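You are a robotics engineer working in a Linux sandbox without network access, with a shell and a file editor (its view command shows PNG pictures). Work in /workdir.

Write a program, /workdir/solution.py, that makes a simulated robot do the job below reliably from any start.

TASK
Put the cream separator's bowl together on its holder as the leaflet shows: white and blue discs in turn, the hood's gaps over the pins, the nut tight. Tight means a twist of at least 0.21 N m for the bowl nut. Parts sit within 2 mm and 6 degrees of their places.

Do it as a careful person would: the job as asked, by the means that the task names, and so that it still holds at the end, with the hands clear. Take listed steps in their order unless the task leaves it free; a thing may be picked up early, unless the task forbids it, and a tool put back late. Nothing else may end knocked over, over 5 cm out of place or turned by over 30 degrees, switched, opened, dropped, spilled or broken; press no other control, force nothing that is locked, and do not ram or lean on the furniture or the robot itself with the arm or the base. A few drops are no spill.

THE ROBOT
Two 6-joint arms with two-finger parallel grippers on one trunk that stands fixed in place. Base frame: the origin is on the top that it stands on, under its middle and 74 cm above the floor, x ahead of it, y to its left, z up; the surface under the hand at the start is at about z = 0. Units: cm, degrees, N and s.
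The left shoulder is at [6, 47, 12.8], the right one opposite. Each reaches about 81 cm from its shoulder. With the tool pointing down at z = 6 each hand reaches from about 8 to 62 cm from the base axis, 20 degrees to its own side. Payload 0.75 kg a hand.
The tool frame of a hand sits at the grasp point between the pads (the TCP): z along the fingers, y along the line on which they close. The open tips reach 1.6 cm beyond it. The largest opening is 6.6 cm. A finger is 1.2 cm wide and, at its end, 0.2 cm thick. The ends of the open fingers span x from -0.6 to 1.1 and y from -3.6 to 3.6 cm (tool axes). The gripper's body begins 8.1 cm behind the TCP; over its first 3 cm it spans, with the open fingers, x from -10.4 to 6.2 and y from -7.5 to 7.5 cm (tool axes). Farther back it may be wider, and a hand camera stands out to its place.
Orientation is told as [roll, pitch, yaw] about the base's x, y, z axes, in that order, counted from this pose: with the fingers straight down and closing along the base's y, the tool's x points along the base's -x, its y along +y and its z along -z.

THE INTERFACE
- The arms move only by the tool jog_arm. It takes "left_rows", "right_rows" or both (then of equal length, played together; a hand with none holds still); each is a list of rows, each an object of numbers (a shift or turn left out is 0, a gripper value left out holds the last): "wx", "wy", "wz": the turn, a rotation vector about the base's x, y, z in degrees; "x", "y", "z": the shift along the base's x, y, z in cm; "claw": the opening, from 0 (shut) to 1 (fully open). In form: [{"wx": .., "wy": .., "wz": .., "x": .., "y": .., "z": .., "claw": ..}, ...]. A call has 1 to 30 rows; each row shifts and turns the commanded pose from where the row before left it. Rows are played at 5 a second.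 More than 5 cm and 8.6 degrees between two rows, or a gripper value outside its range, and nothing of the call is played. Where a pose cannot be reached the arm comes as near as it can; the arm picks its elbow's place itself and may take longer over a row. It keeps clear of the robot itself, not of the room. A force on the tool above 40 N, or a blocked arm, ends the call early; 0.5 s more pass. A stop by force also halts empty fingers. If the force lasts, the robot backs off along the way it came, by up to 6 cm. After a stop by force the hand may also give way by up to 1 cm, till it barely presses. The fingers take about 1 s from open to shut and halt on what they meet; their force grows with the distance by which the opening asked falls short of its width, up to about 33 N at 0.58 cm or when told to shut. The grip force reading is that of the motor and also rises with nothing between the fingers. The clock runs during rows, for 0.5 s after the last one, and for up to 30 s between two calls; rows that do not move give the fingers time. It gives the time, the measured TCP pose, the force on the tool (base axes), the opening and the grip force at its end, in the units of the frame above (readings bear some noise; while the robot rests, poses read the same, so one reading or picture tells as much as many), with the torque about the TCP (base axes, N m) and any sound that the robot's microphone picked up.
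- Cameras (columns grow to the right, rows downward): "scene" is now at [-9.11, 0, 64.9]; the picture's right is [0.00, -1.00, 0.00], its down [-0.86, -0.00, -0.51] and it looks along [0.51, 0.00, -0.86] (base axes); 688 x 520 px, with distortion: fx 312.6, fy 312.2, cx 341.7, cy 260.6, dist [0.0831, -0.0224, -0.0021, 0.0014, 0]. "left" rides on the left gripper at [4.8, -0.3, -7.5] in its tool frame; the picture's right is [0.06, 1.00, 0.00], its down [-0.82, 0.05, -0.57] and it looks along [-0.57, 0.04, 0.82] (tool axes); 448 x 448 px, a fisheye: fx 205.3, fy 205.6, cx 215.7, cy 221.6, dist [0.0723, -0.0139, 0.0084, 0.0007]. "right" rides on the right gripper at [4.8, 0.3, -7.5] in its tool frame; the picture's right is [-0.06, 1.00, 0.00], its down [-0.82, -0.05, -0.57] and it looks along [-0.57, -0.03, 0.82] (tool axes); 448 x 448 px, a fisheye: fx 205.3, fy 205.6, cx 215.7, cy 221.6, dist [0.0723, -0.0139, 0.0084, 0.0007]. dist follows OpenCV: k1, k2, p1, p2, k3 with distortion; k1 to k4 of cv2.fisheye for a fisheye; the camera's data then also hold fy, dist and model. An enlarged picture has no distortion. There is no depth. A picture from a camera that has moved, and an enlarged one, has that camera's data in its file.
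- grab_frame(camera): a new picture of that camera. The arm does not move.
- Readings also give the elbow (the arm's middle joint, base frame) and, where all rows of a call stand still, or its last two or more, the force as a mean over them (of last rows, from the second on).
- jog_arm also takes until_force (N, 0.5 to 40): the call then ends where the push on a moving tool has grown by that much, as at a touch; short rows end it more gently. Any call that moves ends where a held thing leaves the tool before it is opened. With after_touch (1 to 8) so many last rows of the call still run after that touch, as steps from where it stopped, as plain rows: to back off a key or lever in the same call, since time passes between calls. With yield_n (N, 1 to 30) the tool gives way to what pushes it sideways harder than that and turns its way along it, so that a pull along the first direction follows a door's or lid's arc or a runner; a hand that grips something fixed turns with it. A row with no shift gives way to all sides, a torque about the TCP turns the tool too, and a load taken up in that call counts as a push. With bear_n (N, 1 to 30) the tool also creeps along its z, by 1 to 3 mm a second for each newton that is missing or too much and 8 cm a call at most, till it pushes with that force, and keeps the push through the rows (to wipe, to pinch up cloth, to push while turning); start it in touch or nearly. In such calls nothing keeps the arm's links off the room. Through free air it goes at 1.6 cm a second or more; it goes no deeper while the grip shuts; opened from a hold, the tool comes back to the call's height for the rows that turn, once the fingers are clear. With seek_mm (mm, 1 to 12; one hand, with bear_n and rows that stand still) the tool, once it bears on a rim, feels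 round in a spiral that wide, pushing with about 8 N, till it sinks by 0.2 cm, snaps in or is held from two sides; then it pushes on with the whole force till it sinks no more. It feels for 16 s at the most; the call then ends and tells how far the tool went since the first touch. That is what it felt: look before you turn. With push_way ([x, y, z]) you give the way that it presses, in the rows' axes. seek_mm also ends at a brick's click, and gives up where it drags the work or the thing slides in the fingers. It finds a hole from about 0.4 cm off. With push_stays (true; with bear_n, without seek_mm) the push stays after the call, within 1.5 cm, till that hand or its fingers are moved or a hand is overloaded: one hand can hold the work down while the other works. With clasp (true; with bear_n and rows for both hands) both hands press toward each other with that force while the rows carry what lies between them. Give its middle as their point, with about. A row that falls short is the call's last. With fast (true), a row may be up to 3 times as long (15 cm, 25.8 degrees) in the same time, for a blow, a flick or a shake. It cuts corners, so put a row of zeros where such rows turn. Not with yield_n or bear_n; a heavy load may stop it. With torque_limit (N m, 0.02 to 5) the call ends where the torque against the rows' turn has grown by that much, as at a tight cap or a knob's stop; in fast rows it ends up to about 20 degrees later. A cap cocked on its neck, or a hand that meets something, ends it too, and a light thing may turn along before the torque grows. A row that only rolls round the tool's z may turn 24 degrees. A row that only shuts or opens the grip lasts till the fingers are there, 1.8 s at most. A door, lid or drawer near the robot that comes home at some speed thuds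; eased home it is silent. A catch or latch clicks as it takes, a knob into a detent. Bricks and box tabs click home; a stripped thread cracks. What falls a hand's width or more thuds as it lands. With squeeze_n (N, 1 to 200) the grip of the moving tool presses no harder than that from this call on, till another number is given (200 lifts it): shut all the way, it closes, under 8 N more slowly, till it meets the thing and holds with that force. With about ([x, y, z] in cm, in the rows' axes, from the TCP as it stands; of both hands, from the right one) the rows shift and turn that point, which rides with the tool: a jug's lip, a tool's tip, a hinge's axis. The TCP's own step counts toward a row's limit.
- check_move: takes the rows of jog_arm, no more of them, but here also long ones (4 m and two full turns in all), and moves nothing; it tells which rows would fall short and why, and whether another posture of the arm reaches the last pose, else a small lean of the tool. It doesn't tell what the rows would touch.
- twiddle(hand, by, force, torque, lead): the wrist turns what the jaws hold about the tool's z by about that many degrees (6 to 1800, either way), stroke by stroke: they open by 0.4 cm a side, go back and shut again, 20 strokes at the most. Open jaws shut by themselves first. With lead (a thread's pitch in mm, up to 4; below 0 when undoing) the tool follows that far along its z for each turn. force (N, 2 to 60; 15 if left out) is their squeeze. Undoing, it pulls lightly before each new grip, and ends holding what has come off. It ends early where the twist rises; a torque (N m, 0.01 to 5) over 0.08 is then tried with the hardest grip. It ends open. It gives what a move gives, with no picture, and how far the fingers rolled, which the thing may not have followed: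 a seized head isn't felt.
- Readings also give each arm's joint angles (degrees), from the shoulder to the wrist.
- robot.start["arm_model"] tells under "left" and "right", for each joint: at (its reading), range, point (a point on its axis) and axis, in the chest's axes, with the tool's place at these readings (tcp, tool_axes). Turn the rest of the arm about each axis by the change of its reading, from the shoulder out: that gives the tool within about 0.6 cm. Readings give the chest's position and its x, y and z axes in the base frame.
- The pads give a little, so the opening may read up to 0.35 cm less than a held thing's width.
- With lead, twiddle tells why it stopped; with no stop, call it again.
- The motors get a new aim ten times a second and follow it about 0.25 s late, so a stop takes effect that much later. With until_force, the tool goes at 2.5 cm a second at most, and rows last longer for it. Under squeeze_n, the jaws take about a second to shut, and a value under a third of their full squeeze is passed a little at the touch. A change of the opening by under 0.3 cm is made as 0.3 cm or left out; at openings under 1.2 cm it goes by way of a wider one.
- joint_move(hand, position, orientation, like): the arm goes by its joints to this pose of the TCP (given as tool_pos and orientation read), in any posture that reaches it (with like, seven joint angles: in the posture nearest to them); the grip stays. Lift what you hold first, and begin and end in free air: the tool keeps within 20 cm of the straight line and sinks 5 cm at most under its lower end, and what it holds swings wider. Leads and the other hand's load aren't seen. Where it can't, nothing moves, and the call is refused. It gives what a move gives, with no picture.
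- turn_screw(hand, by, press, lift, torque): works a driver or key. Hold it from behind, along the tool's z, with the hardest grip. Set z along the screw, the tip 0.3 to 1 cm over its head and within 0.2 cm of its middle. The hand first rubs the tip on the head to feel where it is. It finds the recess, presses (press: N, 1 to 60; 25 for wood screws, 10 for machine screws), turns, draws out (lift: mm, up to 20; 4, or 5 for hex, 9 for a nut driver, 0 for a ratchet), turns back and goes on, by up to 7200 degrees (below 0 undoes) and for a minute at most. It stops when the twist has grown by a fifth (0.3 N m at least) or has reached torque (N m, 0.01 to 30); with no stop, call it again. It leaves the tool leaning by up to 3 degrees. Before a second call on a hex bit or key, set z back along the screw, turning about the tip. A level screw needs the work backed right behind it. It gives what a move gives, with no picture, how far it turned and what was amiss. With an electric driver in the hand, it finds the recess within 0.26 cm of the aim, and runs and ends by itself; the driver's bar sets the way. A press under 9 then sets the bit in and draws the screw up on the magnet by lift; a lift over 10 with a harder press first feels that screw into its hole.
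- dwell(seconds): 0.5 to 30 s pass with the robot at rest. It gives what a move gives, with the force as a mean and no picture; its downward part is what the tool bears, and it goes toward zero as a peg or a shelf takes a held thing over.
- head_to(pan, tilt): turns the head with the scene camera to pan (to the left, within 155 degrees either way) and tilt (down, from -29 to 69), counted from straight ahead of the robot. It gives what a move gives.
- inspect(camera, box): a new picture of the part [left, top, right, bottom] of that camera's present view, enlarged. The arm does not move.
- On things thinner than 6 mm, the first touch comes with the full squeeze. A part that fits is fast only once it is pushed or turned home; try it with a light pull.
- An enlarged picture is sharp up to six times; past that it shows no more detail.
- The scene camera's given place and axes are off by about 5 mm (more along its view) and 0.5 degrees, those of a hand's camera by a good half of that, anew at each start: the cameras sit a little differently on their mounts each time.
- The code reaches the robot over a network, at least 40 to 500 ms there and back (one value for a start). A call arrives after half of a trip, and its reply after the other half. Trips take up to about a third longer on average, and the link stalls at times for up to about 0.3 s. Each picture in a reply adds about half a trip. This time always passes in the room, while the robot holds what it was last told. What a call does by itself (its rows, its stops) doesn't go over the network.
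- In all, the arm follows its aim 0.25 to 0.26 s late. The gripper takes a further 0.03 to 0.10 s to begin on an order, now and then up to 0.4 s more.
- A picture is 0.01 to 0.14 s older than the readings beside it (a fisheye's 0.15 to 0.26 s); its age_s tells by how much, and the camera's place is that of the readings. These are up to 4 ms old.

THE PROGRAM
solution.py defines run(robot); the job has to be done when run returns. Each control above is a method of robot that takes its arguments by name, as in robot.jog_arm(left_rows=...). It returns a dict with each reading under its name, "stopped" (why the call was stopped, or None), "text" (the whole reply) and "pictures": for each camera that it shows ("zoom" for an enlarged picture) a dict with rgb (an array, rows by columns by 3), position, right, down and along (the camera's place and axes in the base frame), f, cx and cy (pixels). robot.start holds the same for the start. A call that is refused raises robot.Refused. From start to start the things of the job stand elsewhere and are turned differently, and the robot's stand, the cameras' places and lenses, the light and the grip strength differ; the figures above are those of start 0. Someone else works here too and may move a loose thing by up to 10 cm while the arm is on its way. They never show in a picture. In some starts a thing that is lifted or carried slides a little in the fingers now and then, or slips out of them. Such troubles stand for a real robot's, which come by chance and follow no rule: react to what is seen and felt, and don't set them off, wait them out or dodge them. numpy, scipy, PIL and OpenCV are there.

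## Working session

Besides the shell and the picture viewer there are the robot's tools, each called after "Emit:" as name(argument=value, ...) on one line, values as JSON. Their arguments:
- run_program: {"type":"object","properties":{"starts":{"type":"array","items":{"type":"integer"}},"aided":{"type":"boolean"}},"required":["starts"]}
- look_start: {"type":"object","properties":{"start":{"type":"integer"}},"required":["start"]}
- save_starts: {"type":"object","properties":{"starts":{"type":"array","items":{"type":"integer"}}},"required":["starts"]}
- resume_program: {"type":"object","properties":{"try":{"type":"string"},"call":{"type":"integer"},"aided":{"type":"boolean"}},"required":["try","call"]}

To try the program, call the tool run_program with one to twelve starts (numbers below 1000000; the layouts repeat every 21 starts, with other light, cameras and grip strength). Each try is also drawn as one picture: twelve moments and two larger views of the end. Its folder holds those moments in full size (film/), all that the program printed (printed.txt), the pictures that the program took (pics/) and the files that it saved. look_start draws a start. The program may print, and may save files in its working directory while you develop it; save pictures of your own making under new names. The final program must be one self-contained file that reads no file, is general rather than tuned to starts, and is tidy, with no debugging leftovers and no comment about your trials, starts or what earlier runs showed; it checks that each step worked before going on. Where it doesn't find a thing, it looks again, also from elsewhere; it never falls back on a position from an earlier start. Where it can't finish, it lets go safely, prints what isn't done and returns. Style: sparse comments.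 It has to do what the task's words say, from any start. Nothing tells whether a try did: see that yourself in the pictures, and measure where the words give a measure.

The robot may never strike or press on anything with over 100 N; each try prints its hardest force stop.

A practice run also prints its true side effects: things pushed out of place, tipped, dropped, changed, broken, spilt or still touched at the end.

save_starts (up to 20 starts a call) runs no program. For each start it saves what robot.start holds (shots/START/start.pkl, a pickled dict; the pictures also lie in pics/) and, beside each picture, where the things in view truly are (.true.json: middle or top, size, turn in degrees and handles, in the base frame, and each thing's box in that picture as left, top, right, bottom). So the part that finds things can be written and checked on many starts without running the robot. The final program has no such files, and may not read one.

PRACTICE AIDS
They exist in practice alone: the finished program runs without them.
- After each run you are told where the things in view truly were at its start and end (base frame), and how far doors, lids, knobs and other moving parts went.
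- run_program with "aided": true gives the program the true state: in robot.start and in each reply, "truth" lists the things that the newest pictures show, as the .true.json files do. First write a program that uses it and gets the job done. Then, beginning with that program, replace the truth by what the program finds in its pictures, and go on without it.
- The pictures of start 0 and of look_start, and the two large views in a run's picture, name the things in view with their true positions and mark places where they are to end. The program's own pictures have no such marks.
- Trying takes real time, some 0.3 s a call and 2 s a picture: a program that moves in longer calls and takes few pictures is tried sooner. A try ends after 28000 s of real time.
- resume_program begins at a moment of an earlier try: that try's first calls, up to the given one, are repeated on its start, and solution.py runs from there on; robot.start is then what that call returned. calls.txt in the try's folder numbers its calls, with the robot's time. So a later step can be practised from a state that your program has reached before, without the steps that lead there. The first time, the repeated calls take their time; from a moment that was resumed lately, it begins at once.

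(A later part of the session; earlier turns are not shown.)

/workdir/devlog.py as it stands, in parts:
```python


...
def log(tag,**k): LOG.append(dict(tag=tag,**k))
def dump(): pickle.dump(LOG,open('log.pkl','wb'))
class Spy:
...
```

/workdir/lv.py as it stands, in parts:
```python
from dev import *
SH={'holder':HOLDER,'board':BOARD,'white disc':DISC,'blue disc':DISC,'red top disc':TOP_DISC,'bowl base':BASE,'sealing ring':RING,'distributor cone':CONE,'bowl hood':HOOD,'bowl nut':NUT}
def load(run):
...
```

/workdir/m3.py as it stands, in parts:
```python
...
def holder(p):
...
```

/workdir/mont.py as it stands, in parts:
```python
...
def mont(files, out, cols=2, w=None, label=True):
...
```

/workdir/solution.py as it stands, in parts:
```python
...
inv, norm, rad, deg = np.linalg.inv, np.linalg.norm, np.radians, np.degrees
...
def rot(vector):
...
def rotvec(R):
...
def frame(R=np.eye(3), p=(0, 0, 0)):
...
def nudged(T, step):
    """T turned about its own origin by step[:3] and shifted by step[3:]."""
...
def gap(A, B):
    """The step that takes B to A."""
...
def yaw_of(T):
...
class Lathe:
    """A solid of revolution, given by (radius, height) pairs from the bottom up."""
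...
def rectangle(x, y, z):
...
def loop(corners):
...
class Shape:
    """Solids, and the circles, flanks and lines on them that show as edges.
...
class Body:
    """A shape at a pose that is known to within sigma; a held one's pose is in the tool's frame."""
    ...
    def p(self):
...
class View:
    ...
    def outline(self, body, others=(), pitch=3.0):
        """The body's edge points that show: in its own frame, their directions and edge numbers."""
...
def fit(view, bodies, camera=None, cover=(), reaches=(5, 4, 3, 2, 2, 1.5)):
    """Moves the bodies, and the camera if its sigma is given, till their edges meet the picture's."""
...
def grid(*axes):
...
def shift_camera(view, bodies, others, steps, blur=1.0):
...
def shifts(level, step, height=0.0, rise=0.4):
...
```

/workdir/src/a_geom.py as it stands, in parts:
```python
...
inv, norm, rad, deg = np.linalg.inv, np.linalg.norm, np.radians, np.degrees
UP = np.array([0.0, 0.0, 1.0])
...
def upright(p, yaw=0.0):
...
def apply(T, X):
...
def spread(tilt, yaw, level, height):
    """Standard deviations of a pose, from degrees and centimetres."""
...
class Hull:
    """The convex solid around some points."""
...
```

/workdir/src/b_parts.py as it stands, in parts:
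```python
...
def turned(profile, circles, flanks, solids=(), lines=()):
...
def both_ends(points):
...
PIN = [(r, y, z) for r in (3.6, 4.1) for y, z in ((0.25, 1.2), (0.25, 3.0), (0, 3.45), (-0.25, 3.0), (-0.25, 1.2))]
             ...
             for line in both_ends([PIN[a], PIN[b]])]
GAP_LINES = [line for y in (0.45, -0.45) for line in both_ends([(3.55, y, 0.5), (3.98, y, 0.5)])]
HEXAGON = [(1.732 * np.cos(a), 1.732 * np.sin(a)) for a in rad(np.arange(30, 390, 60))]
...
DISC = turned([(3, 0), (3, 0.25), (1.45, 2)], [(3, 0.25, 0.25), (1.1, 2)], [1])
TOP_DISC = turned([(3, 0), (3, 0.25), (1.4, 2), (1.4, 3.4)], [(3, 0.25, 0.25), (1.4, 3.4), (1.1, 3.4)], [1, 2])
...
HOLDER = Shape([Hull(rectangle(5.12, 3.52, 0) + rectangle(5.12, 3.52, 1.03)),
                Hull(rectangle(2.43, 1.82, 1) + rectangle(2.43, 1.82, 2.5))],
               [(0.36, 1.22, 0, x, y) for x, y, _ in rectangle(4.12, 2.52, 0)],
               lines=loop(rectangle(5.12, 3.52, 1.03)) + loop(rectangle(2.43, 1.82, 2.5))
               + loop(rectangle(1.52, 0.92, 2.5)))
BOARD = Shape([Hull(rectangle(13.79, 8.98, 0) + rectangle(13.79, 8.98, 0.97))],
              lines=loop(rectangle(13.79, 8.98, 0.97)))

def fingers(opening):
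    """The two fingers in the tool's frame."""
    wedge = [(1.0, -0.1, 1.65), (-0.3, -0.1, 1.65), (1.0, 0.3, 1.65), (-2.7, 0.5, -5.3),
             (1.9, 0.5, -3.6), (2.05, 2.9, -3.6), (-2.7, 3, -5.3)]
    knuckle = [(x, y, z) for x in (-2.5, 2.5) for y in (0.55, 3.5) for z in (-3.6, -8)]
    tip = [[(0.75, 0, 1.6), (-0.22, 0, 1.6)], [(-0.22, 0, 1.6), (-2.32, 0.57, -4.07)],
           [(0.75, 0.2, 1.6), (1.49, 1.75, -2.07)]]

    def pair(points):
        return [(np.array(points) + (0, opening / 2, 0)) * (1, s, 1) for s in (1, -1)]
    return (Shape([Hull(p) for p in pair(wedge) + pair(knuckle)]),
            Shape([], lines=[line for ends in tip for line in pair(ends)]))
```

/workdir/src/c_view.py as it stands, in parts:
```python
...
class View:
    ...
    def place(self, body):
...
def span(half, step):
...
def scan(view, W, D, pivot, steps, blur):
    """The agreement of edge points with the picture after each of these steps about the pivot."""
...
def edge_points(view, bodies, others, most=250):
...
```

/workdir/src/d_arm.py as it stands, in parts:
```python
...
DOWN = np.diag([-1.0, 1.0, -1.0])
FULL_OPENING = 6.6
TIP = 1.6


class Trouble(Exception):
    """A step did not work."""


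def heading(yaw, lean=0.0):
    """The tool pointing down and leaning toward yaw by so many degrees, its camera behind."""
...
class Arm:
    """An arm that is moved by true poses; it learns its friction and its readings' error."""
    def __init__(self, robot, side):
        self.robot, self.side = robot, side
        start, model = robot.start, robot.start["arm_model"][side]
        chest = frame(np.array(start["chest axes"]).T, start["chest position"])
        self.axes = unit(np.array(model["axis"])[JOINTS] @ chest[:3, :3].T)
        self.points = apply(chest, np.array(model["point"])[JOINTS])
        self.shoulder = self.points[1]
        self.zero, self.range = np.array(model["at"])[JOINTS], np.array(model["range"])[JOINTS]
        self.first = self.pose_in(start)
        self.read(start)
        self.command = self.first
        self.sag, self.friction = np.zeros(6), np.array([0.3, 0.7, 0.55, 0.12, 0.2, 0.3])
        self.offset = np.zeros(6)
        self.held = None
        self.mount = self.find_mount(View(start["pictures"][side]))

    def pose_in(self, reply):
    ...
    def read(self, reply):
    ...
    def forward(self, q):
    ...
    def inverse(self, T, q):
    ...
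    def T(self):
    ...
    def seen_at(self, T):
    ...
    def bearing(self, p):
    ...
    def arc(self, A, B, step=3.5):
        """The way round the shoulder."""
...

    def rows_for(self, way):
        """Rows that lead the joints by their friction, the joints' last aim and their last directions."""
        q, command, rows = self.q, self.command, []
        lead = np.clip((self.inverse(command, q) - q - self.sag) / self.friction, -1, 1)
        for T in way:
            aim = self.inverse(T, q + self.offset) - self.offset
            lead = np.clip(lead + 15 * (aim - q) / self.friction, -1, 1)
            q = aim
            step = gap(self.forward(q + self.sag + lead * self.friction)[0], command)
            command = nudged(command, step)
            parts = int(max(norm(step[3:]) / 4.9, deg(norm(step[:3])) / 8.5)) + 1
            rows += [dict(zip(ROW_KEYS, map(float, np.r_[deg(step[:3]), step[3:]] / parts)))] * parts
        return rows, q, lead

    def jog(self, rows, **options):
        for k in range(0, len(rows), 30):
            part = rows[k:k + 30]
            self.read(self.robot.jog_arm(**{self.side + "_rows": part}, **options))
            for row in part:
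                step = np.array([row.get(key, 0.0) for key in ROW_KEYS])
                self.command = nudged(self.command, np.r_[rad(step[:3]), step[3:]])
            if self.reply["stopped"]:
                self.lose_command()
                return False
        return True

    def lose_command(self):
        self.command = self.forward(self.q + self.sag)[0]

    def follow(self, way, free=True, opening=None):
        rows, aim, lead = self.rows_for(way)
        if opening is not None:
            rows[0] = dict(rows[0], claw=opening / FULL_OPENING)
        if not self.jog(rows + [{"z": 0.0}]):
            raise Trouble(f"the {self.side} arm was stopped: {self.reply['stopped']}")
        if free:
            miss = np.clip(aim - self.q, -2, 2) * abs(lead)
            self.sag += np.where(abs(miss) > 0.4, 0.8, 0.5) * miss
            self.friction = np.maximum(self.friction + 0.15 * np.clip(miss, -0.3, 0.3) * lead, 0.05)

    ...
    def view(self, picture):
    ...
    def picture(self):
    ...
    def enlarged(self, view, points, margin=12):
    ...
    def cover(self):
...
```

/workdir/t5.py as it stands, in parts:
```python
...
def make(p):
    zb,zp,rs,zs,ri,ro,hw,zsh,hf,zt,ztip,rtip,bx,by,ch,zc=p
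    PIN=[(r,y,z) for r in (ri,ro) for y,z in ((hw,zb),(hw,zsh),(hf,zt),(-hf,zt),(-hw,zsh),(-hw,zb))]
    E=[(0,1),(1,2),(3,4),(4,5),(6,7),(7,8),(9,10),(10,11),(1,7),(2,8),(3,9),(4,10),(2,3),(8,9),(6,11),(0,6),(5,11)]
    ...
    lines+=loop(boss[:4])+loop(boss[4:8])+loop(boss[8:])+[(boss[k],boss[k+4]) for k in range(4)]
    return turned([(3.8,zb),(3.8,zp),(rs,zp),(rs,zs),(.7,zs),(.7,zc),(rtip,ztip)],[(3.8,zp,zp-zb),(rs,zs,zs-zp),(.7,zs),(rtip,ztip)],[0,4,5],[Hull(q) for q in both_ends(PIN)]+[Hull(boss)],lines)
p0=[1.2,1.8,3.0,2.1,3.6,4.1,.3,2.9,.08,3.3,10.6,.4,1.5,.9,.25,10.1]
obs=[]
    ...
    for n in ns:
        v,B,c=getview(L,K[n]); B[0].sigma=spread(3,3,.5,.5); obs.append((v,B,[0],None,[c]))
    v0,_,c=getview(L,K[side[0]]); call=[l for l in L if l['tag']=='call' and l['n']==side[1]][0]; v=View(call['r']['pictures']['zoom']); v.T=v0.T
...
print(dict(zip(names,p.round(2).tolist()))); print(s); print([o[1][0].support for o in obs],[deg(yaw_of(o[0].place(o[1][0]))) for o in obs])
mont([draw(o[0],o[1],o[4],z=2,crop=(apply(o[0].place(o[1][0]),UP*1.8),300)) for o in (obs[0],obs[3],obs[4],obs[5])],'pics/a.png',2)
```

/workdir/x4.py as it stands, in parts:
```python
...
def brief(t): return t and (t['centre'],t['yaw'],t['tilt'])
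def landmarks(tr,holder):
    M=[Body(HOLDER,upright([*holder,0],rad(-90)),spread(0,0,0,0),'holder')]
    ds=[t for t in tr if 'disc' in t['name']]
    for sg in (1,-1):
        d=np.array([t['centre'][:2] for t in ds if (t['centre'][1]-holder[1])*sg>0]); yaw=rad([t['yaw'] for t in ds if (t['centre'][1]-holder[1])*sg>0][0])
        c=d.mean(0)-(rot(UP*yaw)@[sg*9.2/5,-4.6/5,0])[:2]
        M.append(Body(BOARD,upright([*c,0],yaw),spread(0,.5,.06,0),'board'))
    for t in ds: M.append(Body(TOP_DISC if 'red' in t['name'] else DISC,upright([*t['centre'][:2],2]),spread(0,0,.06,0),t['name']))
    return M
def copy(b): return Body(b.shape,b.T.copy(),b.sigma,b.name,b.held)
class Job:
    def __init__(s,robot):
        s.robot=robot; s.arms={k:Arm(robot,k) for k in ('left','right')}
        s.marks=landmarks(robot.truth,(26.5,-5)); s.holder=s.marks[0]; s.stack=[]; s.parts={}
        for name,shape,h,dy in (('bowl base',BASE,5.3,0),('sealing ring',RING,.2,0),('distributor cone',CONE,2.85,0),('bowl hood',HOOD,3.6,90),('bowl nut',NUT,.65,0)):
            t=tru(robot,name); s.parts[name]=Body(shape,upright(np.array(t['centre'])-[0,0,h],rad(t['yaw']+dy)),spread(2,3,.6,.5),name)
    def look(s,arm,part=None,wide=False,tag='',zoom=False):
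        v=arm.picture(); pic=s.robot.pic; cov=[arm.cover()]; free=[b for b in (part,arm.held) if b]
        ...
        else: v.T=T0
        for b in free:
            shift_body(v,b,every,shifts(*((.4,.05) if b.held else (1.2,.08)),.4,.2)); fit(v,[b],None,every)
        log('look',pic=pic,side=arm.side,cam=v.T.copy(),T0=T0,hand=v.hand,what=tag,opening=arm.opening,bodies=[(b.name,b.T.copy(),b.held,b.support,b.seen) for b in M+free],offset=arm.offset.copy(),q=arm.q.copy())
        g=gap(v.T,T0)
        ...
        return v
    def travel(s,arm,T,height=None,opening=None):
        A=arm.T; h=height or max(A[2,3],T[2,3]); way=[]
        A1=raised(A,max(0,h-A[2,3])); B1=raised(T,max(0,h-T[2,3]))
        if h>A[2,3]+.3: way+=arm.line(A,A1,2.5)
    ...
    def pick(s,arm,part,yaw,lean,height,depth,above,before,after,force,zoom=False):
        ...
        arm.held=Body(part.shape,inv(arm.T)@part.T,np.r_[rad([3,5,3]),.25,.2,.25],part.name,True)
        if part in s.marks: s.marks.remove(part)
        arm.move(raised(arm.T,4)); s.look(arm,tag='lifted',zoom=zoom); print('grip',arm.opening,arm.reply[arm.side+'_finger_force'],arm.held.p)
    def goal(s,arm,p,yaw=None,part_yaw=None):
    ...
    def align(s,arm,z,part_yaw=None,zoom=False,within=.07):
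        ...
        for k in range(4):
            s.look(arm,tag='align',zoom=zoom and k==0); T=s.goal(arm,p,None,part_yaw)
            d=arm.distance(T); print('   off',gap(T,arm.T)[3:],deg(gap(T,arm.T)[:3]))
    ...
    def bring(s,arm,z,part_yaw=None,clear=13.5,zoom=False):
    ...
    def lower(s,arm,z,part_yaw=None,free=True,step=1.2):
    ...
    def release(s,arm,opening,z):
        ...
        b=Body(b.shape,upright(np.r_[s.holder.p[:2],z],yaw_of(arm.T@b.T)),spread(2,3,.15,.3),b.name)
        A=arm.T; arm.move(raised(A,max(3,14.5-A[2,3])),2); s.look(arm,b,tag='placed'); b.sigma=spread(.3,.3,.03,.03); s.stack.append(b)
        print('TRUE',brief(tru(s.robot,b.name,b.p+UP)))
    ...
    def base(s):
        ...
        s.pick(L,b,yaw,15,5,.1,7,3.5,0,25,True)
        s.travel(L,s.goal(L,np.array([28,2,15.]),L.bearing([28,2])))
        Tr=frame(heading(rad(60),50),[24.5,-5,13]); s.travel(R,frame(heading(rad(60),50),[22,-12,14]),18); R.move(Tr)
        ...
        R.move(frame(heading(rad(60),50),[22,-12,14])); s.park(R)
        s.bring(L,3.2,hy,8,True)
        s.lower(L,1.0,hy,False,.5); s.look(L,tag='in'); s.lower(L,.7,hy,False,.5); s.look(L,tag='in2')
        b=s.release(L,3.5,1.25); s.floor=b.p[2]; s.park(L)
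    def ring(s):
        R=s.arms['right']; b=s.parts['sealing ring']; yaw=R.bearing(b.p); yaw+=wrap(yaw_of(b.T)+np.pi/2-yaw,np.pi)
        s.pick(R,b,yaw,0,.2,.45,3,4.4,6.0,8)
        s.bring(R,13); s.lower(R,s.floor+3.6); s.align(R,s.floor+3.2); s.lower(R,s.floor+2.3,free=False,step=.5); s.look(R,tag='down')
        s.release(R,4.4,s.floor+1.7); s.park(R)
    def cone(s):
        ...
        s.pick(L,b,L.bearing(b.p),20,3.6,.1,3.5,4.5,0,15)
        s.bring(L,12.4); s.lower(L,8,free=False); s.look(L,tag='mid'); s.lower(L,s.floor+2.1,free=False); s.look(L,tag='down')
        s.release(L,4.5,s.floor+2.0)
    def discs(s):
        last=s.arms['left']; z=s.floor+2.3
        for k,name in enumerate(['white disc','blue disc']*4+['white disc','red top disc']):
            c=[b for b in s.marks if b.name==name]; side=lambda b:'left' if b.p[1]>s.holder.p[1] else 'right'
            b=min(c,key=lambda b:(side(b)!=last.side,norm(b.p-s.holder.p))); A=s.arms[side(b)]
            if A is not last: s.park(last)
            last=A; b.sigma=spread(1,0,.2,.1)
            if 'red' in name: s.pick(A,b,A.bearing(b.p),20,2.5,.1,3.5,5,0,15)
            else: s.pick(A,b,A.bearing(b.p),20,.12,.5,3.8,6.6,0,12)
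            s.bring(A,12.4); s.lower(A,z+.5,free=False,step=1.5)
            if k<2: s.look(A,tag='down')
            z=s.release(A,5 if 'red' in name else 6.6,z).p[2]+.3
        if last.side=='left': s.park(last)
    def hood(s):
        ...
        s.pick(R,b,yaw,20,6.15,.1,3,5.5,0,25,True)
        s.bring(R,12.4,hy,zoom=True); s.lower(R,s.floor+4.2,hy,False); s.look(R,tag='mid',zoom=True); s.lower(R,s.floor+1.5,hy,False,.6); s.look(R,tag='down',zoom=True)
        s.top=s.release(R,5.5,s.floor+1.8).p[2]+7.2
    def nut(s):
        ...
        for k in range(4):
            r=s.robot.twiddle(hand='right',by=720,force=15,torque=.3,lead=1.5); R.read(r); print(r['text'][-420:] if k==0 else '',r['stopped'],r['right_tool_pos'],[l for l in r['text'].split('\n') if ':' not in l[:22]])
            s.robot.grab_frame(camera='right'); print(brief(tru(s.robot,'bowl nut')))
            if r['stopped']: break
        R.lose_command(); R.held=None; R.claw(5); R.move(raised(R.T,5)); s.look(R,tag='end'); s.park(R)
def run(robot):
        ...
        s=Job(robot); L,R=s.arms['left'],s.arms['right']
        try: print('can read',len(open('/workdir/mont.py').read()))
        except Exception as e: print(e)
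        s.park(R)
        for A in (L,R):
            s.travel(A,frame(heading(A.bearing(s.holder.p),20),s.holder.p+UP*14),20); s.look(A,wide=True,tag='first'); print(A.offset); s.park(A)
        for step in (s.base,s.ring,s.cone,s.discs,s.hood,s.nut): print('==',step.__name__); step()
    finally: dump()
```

View /workdir/pics/a.png

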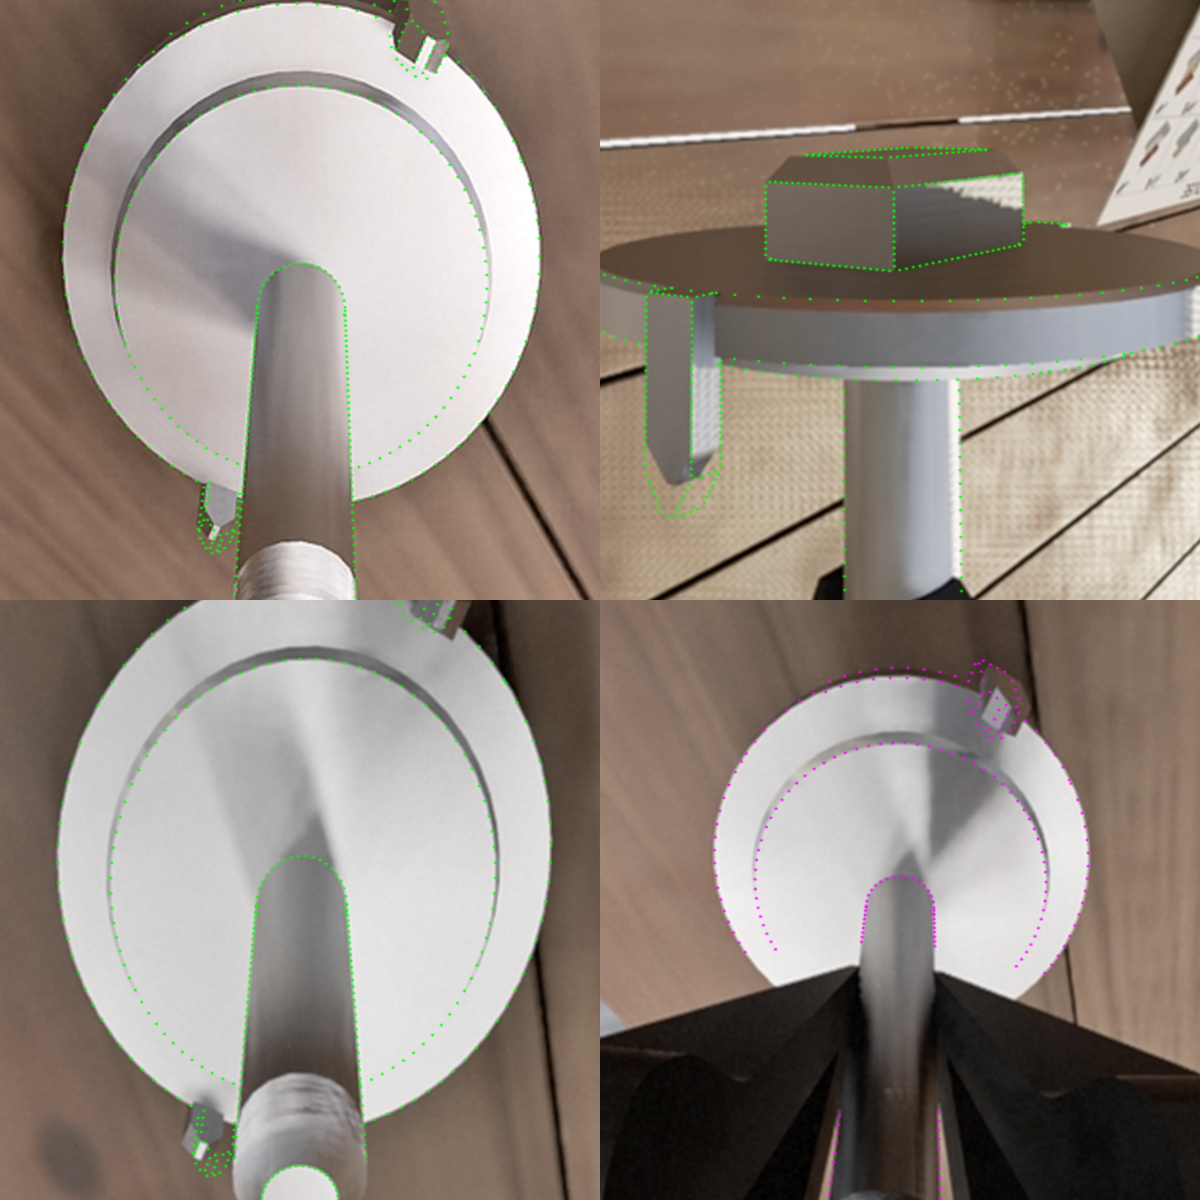

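```bash
cd /workdir; export OMP_NUM_THREADS=1; rm -f pics/a.png; python3 - <<'E'
s=open('t5.py').read()
s=s.replace("ch zc'","ch zc rs2'").replace("ch,zc=p","ch,zc,rs2=p").replace("(rs,zp),(rs,zs)","(rs2,zp),(rs,zs)").replace("(rs,zs,zs-zp)","(rs,zs),(rs2,zp)")
s=s.replace("p0=[1.2,1.8,3.0,2.1,3.6,4.1,.3,2.9,.08,3.3,10.6,.4,1.5,.9,.25,10.1]","p0=[1.2,1.8,2.95,2.1,3.62,4.1,.3,2.6,.07,3.0,10.6,.4,1.5,.9,.3,10.,3.05]")
s=s.replace("B[0].sigma=spread(3,3,.5,.5);","B[0].sigma=spread(3,3,.5,.5); b=B[0]; b.shape=make(p0); W,D=edge_points(v,[b],[c],900); T=v.place(b); st=np.c_[span(rad(8),rad(.4))[:,None]*T[:3,2],np.zeros((41,3))]; b.T=b.T@upright([0,0,0],span(rad(8),rad(.4))[scan(v,W,D,T[:3,3],st,0).argmax()]);")
s=s.replace("crop=(apply(o[0].place(o[1][0]),UP*1.8),300)) for o in (obs[0],obs[3],obs[4],obs[5])],'pics/a.png',2)","crop=(apply(o[0].place(o[1][0]),np.array([3.8*np.sign(apply(inv(o[0].place(o[1][0])),o[0].T[:3,3])[0]),0,2])),150)) for o in obs],'pics/a.png',4)").replace("z=2,","z=3,")
open('t5.py','w').write(s)
E
python3 t5.py | sed 's/np.float64//g' | cut -c1-400
```

```text
{'zb': 1.2, 'zp': 1.81, 'rs': 2.96, 'zs': 2.11, 'ri': 3.7, 'ro': 4.11, 'hw': 0.3, 'zsh': 2.64, 'hf': 0.06, 'zt': 3.0, 'ztip': 10.6, 'rtip': 0.39, 'bx': 1.51, 'by': 0.9, 'ch': 0.3, 'zc': 10.02, 'rs2': 3.06}
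[0.   0.   0.   0.   0.   0.   0.   0.01 0.   0.01 0.   0.   0.01 0.   0.   0.02 0.  ]
[(0.8376068376068376), (0.8250728862973761), (0.9048991354466859), (0.7823275862068966), (0.8588235294117647), (0.8215384615384616), (0.8359133126934984), (0.8568507157464212)] [(-148.10025794236674), (-147.61294595159217), (89.41163142562915), (93.59304118057732), (46.78725477797471), (46.88861632123973), (87.7116225629924), (94.86161030919118)]
```

View /workdir/pics/a.png

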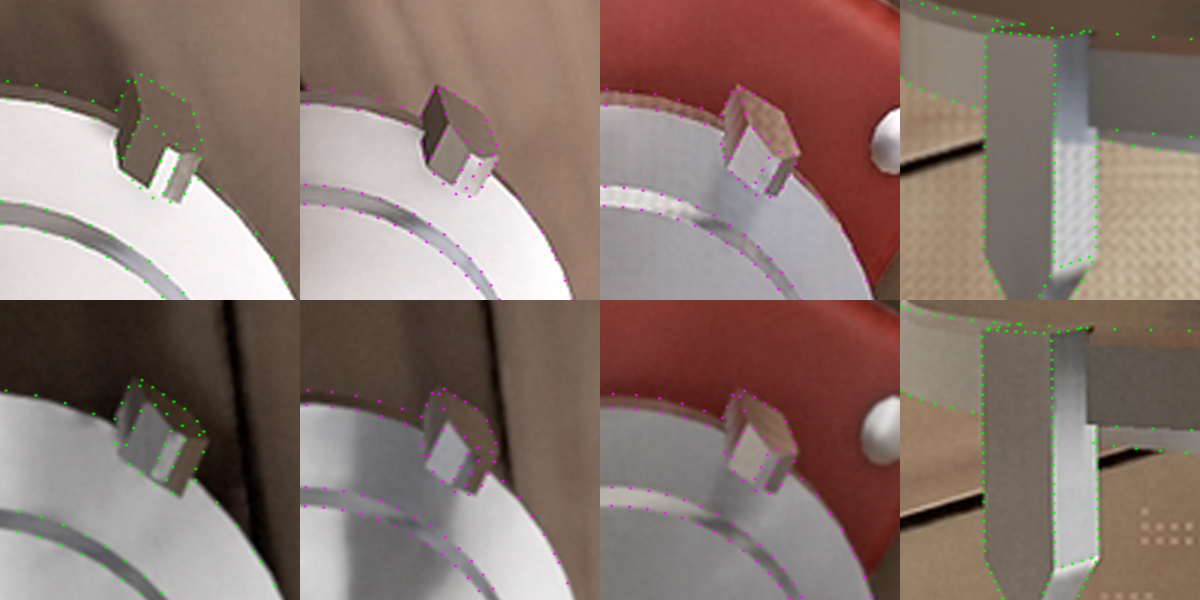

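```bash
cd /workdir; export OMP_NUM_THREADS=1; python3 - <<'E'
s=open('src/b_parts.py').read()
a=s.index('PIN = '); b=s.index('GAP_LINES')
s=s[:a]+'''PIN = [(r, y, z) for r in (3.7, 4.11) for y, z in
       ((0.3, 1.2), (0.3, 2.64), (0.06, 3), (-0.06, 3), (-0.3, 2.64), (-0.3, 1.2))]
PIN_EDGES = ((0, 1), (1, 2), (3, 4), (4, 5), (6, 7), (7, 8), (9, 10), (10, 11), (1, 7), (2, 8), (3, 9), (4, 10), (6, 11))
PIN_LINES = [line for a, b in PIN_EDGES for line in both_ends([PIN[a], PIN[b]])]
'''+s[b:]
a=s.index('BASE = '); b=s.index('RING = ')
s=s[:a]+'''BASE = turned([(3.8, 1.2), (3.8, 1.8), (3.06, 1.8), (2.96, 2.1), (0.7, 2.1), (0.7, 10), (0.39, 10.6)],
              [(3.8, 1.8, 0.6), (3, 2.1, 0.3), (0.7, 2.1), (0.39, 10.6)], [4, 5],
              [Hull(p) for p in both_ends(PIN)], PIN_LINES)
'''+s[b:]
open('src/b_parts.py','w').write(s)
E
cat > t3.py <<'E'
from lv import *
class Rb: pass
def feats(A,q,lead,com):
    T,J=A.forward(q); Ji=inv(J); F={}
    F['dp']=-Ji[:,3:]; F['dr']=-Ji[:,:3]@T[:3,:3]*rad(1)
    load=(J[5]+np.cross(J[:3].T,T[:3,:3]@com)[:,2])/rad(1)/np.array([50,50,30,10,10,10])
    F['fr']=np.diag(lead); F['g']=np.diag(load)[:,1:5]; F['ff']=np.diag(lead*abs(load))[:,1:2]; F['c']=np.eye(6)
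    return F
for run,last in (('008_start4',{'left':999,'right':300}),('008_start0',{'left':999,'right':80})):
  L,K=load(run); rb=Rb(); rb.start=L[0]['r']; n=0; M=[]
  for l in L:
    if l['tag']=='call': n=l['n']
    if l['tag']=='move' and l['free'] and n<last[l['side']]: M.append(l)
  for sd in ('left','right'):
    A=Arm(rb,sd); D=[l for l in M if l['side']==sd]; print(run,sd,len(D),A.first[:3,3],rb.start[sd+'_orientation'])
    for com in ([0,0,-12],[-2,0,-12],[0,0,-17]):
        Fs=[feats(A,l['q'],np.sign(l['lead']),com) for l in D]; y=np.concatenate([l['c']-l['q'] for l in D])
        ok=np.concatenate([(abs(l['lead'])>.99)&((l['q']-l['q0'])*l['lead']>.15) for l in D]).astype(float); big=np.concatenate([[l['n']>3]*6 for l in D])
        keys=['fr','dp','dr','g','ff']
        X=np.vstack([np.hstack([F[k] for k in keys]) for F in Fs]); x=np.linalg.solve((X.T*ok)@X+.02*np.eye(X.shape[1]),(X.T*ok)@y); r=((y-X@x)*ok).reshape(-1,6)
        f=lambda m:np.sqrt(((r*m.reshape(-1,6))**2).sum(0)/(ok*m).reshape(-1,6).sum(0))
        print('  big',f(big),end=' '); i=0
        for k in keys: n=Fs[0][k].shape[1]; print(k,x[i:i+n],end=' '); i+=n
        print()
E
python3 t3.py
```

```text
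008_start4 left 128 [32.58 13.52 21.49] [1.0, 0.8, -0.3]
  big [0.12 0.24 0.27 0.12 0.27 0.24] fr [0.22 0.13 0.4  0.09 0.06 0.25] dp [ 0.   -0.01  0.96] dr [ 0.93 -0.85 -0.02] g [ 1.26  0.7  -0.17 -0.  ] ff [0.63] 
  big [0.12 0.25 0.27 0.11 0.27 0.24] fr [0.22 0.11 0.4  0.09 0.06 0.25] dp [-0.   -0.01  0.98] dr [ 0.94 -0.87 -0.02] g [ 1.22  0.66  0.17 -0.  ] ff [0.63] 
  big [0.12 0.24 0.27 0.12 0.27 0.24] fr [0.22 0.14 0.4  0.09 0.06 0.25] dp [ 0.   -0.01  0.96] dr [ 0.93 -0.86 -0.02] g [ 1.3   0.72 -0.29  0.16] ff [0.64] 
008_start4 right 55 [ 32.72 -13.07  23.5 ] [-1.0, 0.7, 0.3]
  big [0.26 0.22 0.2  0.61 0.14 0.77] fr [ 0.19 -0.32  0.4   0.01  0.03  0.1 ] dp [0.12 0.02 1.03] dr [-1.1  -1.    0.06] g [1.18 0.73 1.27 0.93] ff [1.13] 
  big [0.26 0.23 0.19 0.61 0.19 0.77] fr [ 0.19 -0.35  0.4   0.    0.04  0.1 ] dp [0.12 0.02 1.03] dr [-1.12 -1.02  0.07] g [1.14 0.67 2.01 0.3 ] ff [1.11] 
  big [0.26 0.23 0.17 0.61 0.15 0.77] fr [ 0.19 -0.29  0.4   0.01  0.03  0.1 ] dp [0.13 0.01 1.03] dr [-1.1  -1.    0.06] g [1.18 0.75 1.06 2.02] ff [1.09] 
008_start0 left 29 [36.48 20.26 21.5 ] [0.8, 0.9, -0.2]
  big [0.21 0.21 0.28 0.15 0.26 0.21] fr [ 0.16 -0.04  0.45  0.07  0.1   0.02] dp [ 0.02 -0.01  0.82] dr [ 0.65 -0.85  0.05] g [ 1.29  0.61 -1.13  0.81] ff [0.8] 
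  big [0.21 0.22 0.28 0.16 0.26 0.21] fr [ 0.16 -0.06  0.44  0.08  0.1   0.02] dp [0.02 0.01 0.75] dr [ 0.62 -0.88  0.05] g [ 1.26  0.42 -0.79  0.92] ff [0.79] 
  big [0.21 0.21 0.28 0.16 0.27 0.21] fr [ 0.16 -0.03  0.46  0.07  0.1   0.02] dp [ 0.01 -0.02  0.85] dr [ 0.68 -0.84  0.04] g [ 1.31  0.71 -0.8   0.98] ff [0.81] 
008_start0 right 14 [ 33.41 -10.78  21.47] [-0.9, 0.8, 0.5]
  big [0.28 0.21 0.23 0.47 0.24 0.52] fr [ 0.06 -0.08  0.41  0.08  0.16  0.05] dp [0.27 0.04 1.25] dr [-1.08 -1.51  0.1 ] g [1.35 0.82 1.58 0.79] ff [0.71] 
  big [0.31 0.17 0.19 0.42 0.2  0.51] fr [0.05 0.17 0.41 0.09 0.16 0.05] dp [0.29 0.07 1.16] dr [-1.15 -1.51  0.11] g [1.02 0.69 2.57 1.24] ff [0.27] 
  big [0.28 0.24 0.2  0.47 0.24 0.52] fr [ 0.06 -0.02  0.4   0.1   0.17  0.04] dp [0.28 0.03 1.26] dr [-1.06 -1.5   0.11] g [1.38 0.88 0.81 1.53] ff [0.58] 
```

```bash
cd /workdir; export OMP_NUM_THREADS=1; python3 - <<'E'
s=open('src/d_arm.py').read()
s=s.replace("""TIP = 1.6
""","""TIP = 1.6
# How far each joint trails its command, in degrees: always, and per cm of the hand's lever.
FRICTION = np.array([0.22, 0.1, 0.42, 0.09, 0.08, 0.2])
LOAD_FRICTION = np.array([0, 0.013, 0, 0, 0, 0])
LOAD_SAG = np.array([0, 0.025, 0.023, 0, 0, 0])
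""")
s=s.replace("""        self.command = self.first
        self.sag, self.friction = np.zeros(6), np.array([0.3, 0.7, 0.55, 0.12, 0.2, 0.3])
        self.offset = np.zeros(6)
""","""        self.sag, self.friction = np.zeros(6), FRICTION.copy()
        self.command = self.forward(self.q + 0.7 * self.band(self.q)[0])[0]
        self.offset = self.usual_offset = np.zeros(6)
""")
a=s.index("    def rows_for"); b=s.index("            command = nudged(command, step)")
s=s[:a]+'''    def band(self, q):
        """The middle and half the width of the band of commands that leave the joints at q."""
        T, J = self.forward(q)
        lever = deg(J[5] - 12 * np.cross(J[:3].T, T[:3, 2])[:, 2])
        return self.sag + LOAD_SAG * lever, self.friction + LOAD_FRICTION * abs(lever)

    def rows_for(self, way):
        """Rows that lead the joints by their friction, the joints' last aim and their last directions."""
        q, command, rows = self.q, self.command, []
        middle, half = self.band(q)
        lead = np.clip((self.inverse(command, q) - q - middle) / half, -1, 1)
        for T in way:
            aim = self.inverse(T, q + self.offset) - self.offset
            middle, half = self.band(aim)
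            lead = np.clip(lead + 15 * (aim - q) / half, -1, 1)
            q = aim
            step = gap(self.forward(q + middle + lead * half)[0], command)
'''+s[b:]
s=s.replace("""                self.lose_command()
                return False""","""                self.command = self.pose_in(self.reply)
                return False""")
s=s.replace("""    def lose_command(self):
        self.command = self.forward(self.q + self.sag)[0]

""","")
s=s.replace("""            self.sag += np.where(abs(miss) > 0.4, 0.8, 0.5) * miss
            self.friction = np.maximum(self.friction + 0.15 * np.clip(miss, -0.3, 0.3) * lead, 0.05)""","""            self.sag += np.where(abs(miss) > 0.5, 0.7, 0.45) * miss
            self.friction = np.clip(self.friction + 0.12 * np.clip(miss, -0.3, 0.3) * lead, 0.03, 1)""")
open('src/d_arm.py','w').write(s)
s=open('src/b_parts.py').read()
a=s.index('BOARD = '); b=s.index('def fingers')
s=s[:a]+'''

def pegs(side):
    """Where the pegs stand on the board left (1) or right (-1) of the holder."""
    return np.array([(x, y, 2) for x in (-9.2, 0, 9.2) for y in (-4.6, 4.6) if (x, y) != (-side * 9.2, 4.6)])


def board(side):
    """A drying board with all its discs."""
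    solids = [Hull(rectangle(13.79, 8.98, 0) + rectangle(13.79, 8.98, 0.97))]
    solids += [Lathe([(3, 0), (3, 0.25), (1.4, 2), (1.4, 3.4)], p) for p in pegs(side)]
    return Shape(solids, [(3, 2.25, 0.25, x, y) for x, y, _ in pegs(side)], lines=loop(rectangle(13.79, 8.98, 0.97)))


'''+s[b:]
open('src/b_parts.py','w').write(s)

s=open('x4.py').read()
a=s.index('def landmarks'); b=s.index('def copy')
s=s[:a]+'''def landmarks(tr,holder):
    M=[Body(HOLDER,upright([*holder,0],rad(-90)),spread(0,0,0,0),'holder')]
    ds=[t for t in tr if 'disc' in t['name']]
    for sg in (1,-1):
        d=np.array([t['centre'][:2] for t in ds if (t['centre'][1]-holder[1])*sg>0]); yaw=rad([t['yaw'] for t in ds if (t['centre'][1]-holder[1])*sg>0][0])
        c=d.mean(0)-(rot(UP*yaw)@pegs(sg).mean(0))[:2]
        M.append(Body(board(sg),upright([*c,0],yaw),spread(0,1,.3,0),'board%d'%sg))
    return M,[Body(TOP_DISC if 'red' in t['name'] else DISC,upright([*t['centre'][:2],2]),spread(1,0,.3,.2),t['name']) for t in ds]
'''+s[b:]
s=s.replace("s.marks=landmarks(robot.truth,(26.5,-5)); s.holder","s.marks,s.disks=landmarks(robot.truth,(26.5,-5)); s.holder")
a=s.index('    def look'); b=s.index("        for b in free:\n            shift_body")
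s=s[:a]+'''    def look(s,arm,part=None,wide=False,tag='',zoom=False,at=False):
        arm.offset=arm.usual_offset
        v=arm.picture(); pic=s.robot.pic; cov=[arm.cover()]; free=[b for b in (part,arm.held) if b]
        M=[copy(b) for b in (s.marks if wide else s.marks[:1]+s.stack if at else []) if b is not part]; every=M+cov+free; T0=v.T.copy(); seen=sup=0
        if wide:
            shift_camera(v,M,every,grid(*[span(rad(6),rad(.6))]*2,span(rad(4),rad(2)),[0],[0],[0]),1.5); fit(v,M,spread(3,3,2,2),cov+free,(8,6,5,4))
            shift_camera(v,M,every,shifts(1.0,.1,.4)); d=fit(v,M,spread(1.5,1.5,1,1),cov+free); print('doubt',deg(d[:3]),d[3:])
        elif at:
            shift_camera(v,M,every,shifts(.4,.05,.15,.15),.7); fit(v,M,spread(.2,.2,.12,.08),cov+free,(3,2,2,1.5))
        if M:
            seen=sum(b.seen for b in M); sup=sum(b.seen*b.support for b in M)/max(seen,1); arm.seen_at(v.T@v.hand)
        if wide: arm.usual_offset=arm.offset
'''+s[b:]
s=s.replace("s.look(arm,tag='align',zoom","s.look(arm,tag='align',at=True,zoom").replace("s.look(arm,b,tag='placed')","s.look(arm,b,tag='placed',at=True)")
for t in ('in','in2','down','mid','on','end'): s=s.replace("tag='%s'"%t,"tag='%s',at=True"%t)
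s=s.replace("        if part in s.marks: s.marks.remove(part)\n","        if part in s.disks: s.disks.remove(part)\n").replace("c=[b for b in s.marks if b.name==name]","c=[b for b in s.disks if b.name==name]")
a=s.index("        s.travel(L,s.goal(L,np.array([28"); b=s.index("        s.bring(L,3.2")
s=s[:a]+s[b:]
s=s.replace("s.bring(L,3.2,hy,8,True)","s.bring(L,3.2,hy,8,True); s.marks[0].sigma=spread(0,0,0,0)")
s=s.replace("s.lower(L,1.0,hy,False,.5); s.look(L,tag='in',at=True); s.lower(L,.7,hy,False,.5); s.look(L,tag='in2',at=True)","s.lower(L,1.0,hy,False,.5); s.look(L,tag='in',at=True)")
s=s.replace("b=s.release(L,3.5,1.25); s.floor=b.p[2]","b=s.release(L,3.5,1.4); s.floor=1.4; s.holder.sigma=spread(0,1,.1,.03)")
s=s.replace("s.look(arm,b,tag='placed',at=True); b.sigma=spread(.3,.3,.03,.03); s.stack.append(b)","T=b.T.copy(); s.look(arm,b,tag='placed',at=True); b.T=upright(T[:3,3],yaw_of(b.T)); b.sigma=spread(.2,.5,.03,.02); s.stack.append(b)")
s=s.replace("s.pick(R,b,yaw,0,.2,.45,3,4.4,6.0,8)","s.pick(R,b,yaw,0,.2,.25,3,4.4,6.0,8)")
s=s.replace("s.align(R,s.floor+3.2); s.lower(R,s.floor+2.3","s.align(R,s.floor+3.2); s.lower(R,s.floor+2.15").replace("s.release(R,4.4,s.floor+1.7)","s.release(R,4.4,s.floor+1.8)")
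s=s.replace("s.lower(L,s.floor+2.1,free=False)","s.lower(L,s.floor+2.15,free=False)").replace("s.release(L,4.5,s.floor+2.0)","s.release(L,4.5,s.floor+2.1)")
s=s.replace("z=s.floor+2.3","z=s.floor+2.2").replace("z).p[2]+.3","z).p[2]+.333").replace("b.sigma=spread(1,0,.2,.1)","pass")
s=s.replace("s.lower(A,z+.5,free=False,step=1.5)","s.lower(A,z+.6,free=False,step=1.5)")
s=s.replace("s.lower(R,s.floor+1.5,hy,False,.6)","s.lower(R,s.floor+1.7,hy,False,.6)").replace("s.release(R,5.5,s.floor+1.8)","s.release(R,5.5,s.floor+2)")
s=s.replace("lead=1.5","lead=2").replace("R.lose_command();","R.command=R.pose_in(r);")
s=s.replace("    def travel(s,arm,T,height=None,opening=None):\n","    def travel(s,arm,T,height=None,opening=None):\n        arm.offset=arm.usual_offset\n")
s=s.replace("""        try: print('can read',len(open('/workdir/mont.py').read()))
        except Exception as e: print(e)
""","")
s=s.replace("            for b in free:\n                z=arm.enlarged(v,apply(v.place(b),v.outline(b)[0])); fit","            for b in free:\n                z=arm.enlarged(v,apply(v.place(b),v.outline(b)[0])); turn_body(z,b,every,span(rad(10),rad(.4))); fit")
s=s.replace("def copy(b)","""def turn_body(view,body,others,angles,blur=0):
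    W,D=edge_points(view,[body],others,900); T=view.place(body)
    body.T=body.T@upright([0,0,0],angles[scan(view,W,D,T[:3,3],np.c_[angles[:,None]*T[:3,2],np.zeros((len(angles),3))],blur).argmax()])
def copy(b)""")
s=s.replace("print('==',step.__name__); step()","print('==',step.__name__,robot.n); pickle.dump((robot.n,{k:v for k,v in s.__dict__.items() if k not in ('robot','arms')} and None),open('ck.pkl','wb')); step()".replace("; pickle.dump((robot.n,{k:v for k,v in s.__dict__.items() if k not in ('robot','arms')} and None),open('ck.pkl','wb'))",""))
open('x4.py','w').write(s)
s=open('lv.py').read()
s=s.replace("'board':BOARD,","'board':board(1),'board1':board(1),'board-1':board(-1),")
open('lv.py','w').write(s)
E
cat src/[a-d]_*.py devlog.py x4.py > solution.py; python3 - <<'E'
import pickle,time
exec(open('solution.py').read())
class Rb:
    start=pickle.load(open('runs/007_start4/log.pkl','rb'))[0]['r']; Refused=Exception
s=Job(Spy(Rb()))
for A in s.arms.values():
    print(A.band(A.q),A.command[:3,3]-A.T[:3,3],deg(rotvec(A.command[:3,:3]@DOWN))); T=frame(heading(A.bearing(s.holder.p),20),s.holder.p+UP*14); t=time.time(); way=A.arc(A.T,T); rows,q,lead=A.rows_for(way)
for b in s.marks[1:]: print(apply(b.T,pegs(int(b.name[5:])))[:,:2].ravel())
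print([b.p[:2] for b in s.disks])
E
grep -n "s.look" x4.py | cut -c1-170
```

```text
(array([ 0.  , -1.08, -0.69,  0.  ,  0.  ,  0.  ]), array([0.22, 0.66, 0.42, 0.09, 0.08, 0.2 ])) [ 0.02 -0.03  0.81] [ 0.04  0.03 -0.31]
(array([ 0.  , -1.09, -0.68,  0.  ,  0.  ,  0.  ]), array([0.22, 0.66, 0.42, 0.09, 0.08, 0.2 ])) [-0.01 -0.01  0.82] [-0.03 -0.07  0.31]
[17.22 24.22 18.5  15.11 27.61 16.39 19.78  6.   28.89  7.28]
[ 17.75 -18.74  26.9  -17.78  18.71 -27.89  27.86 -26.93  19.67 -37.04]
[array([19.8,  6. ]), array([ 19.6, -37. ]), array([28.9,  7.3]), array([18.5, 15.1]), array([ 18.7, -27.9]), array([ 27. , -17.8]), array([ 17.8, -18.7]), array([17.2, 24.2]), array([27.6, 16.4]), array([ 27.8, -27. ])]
68:        s.travel(arm,raised(G(),above),max(15,G()[2,3]+above),opening=before); s.look(arm,part,tag='above',zoom=zoom)
70:        arm.move(G()); s.look(arm,part,tag='at'); arm.settle(G(),.1)
74:        arm.move(raised(arm.T,4)); s.look(arm,tag='lifted',zoom=zoom); print('grip',arm.opening,arm.reply[arm.side+'_finger_force'],arm.held.p)
86:            s.look(arm,tag='align',at=True,zoom=zoom and k==0); T=s.goal(arm,p,None,part_yaw)
98:        A=arm.T; arm.move(raised(A,max(3,14.5-A[2,3])),2); T=b.T.copy(); s.look(arm,b,tag='placed',at=True); b.T=upright(T[:3,3],yaw_of(b.T)); b.sigma=spread(.2,.5,.03
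106:        s.lower(L,1.0,hy,False,.5); s.look(L,tag='in',at=True)
111:        s.bring(R,13); s.lower(R,s.floor+3.6); s.align(R,s.floor+3.2); s.lower(R,s.floor+2.15,free=False,step=.5); s.look(R,tag='down',at=True)
116:        s.bring(L,12.4); s.lower(L,8,free=False); s.look(L,tag='mid',at=True); s.lower(L,s.floor+2.15,free=False); s.look(L,tag='down',at=True)
128:            if k<2: s.look(A,tag='down',at=True)
135:        s.bring(R,12.4,hy,zoom=True); s.lower(R,s.floor+4.2,hy,False); s.look(R,tag='mid',at=True,zoom=True); s.lower(R,s.floor+1.7,hy,False,.6); s.look(R,tag='down',
140:        s.bring(R,s.floor+11,zoom=True); s.lower(R,s.floor+9.7,free=False,step=.4); s.look(R,tag='on',at=True,zoom=True)
145:        R.command=R.pose_in(r); R.held=None; R.claw(5); R.move(raised(R.T,5)); s.look(R,tag='end',at=True); s.park(R)
152:            s.travel(A,frame(heading(A.bearing(s.holder.p),20),s.holder.p+UP*14),20); s.look(A,wide=True,tag='first'); print(A.offset); s.park(A)
```

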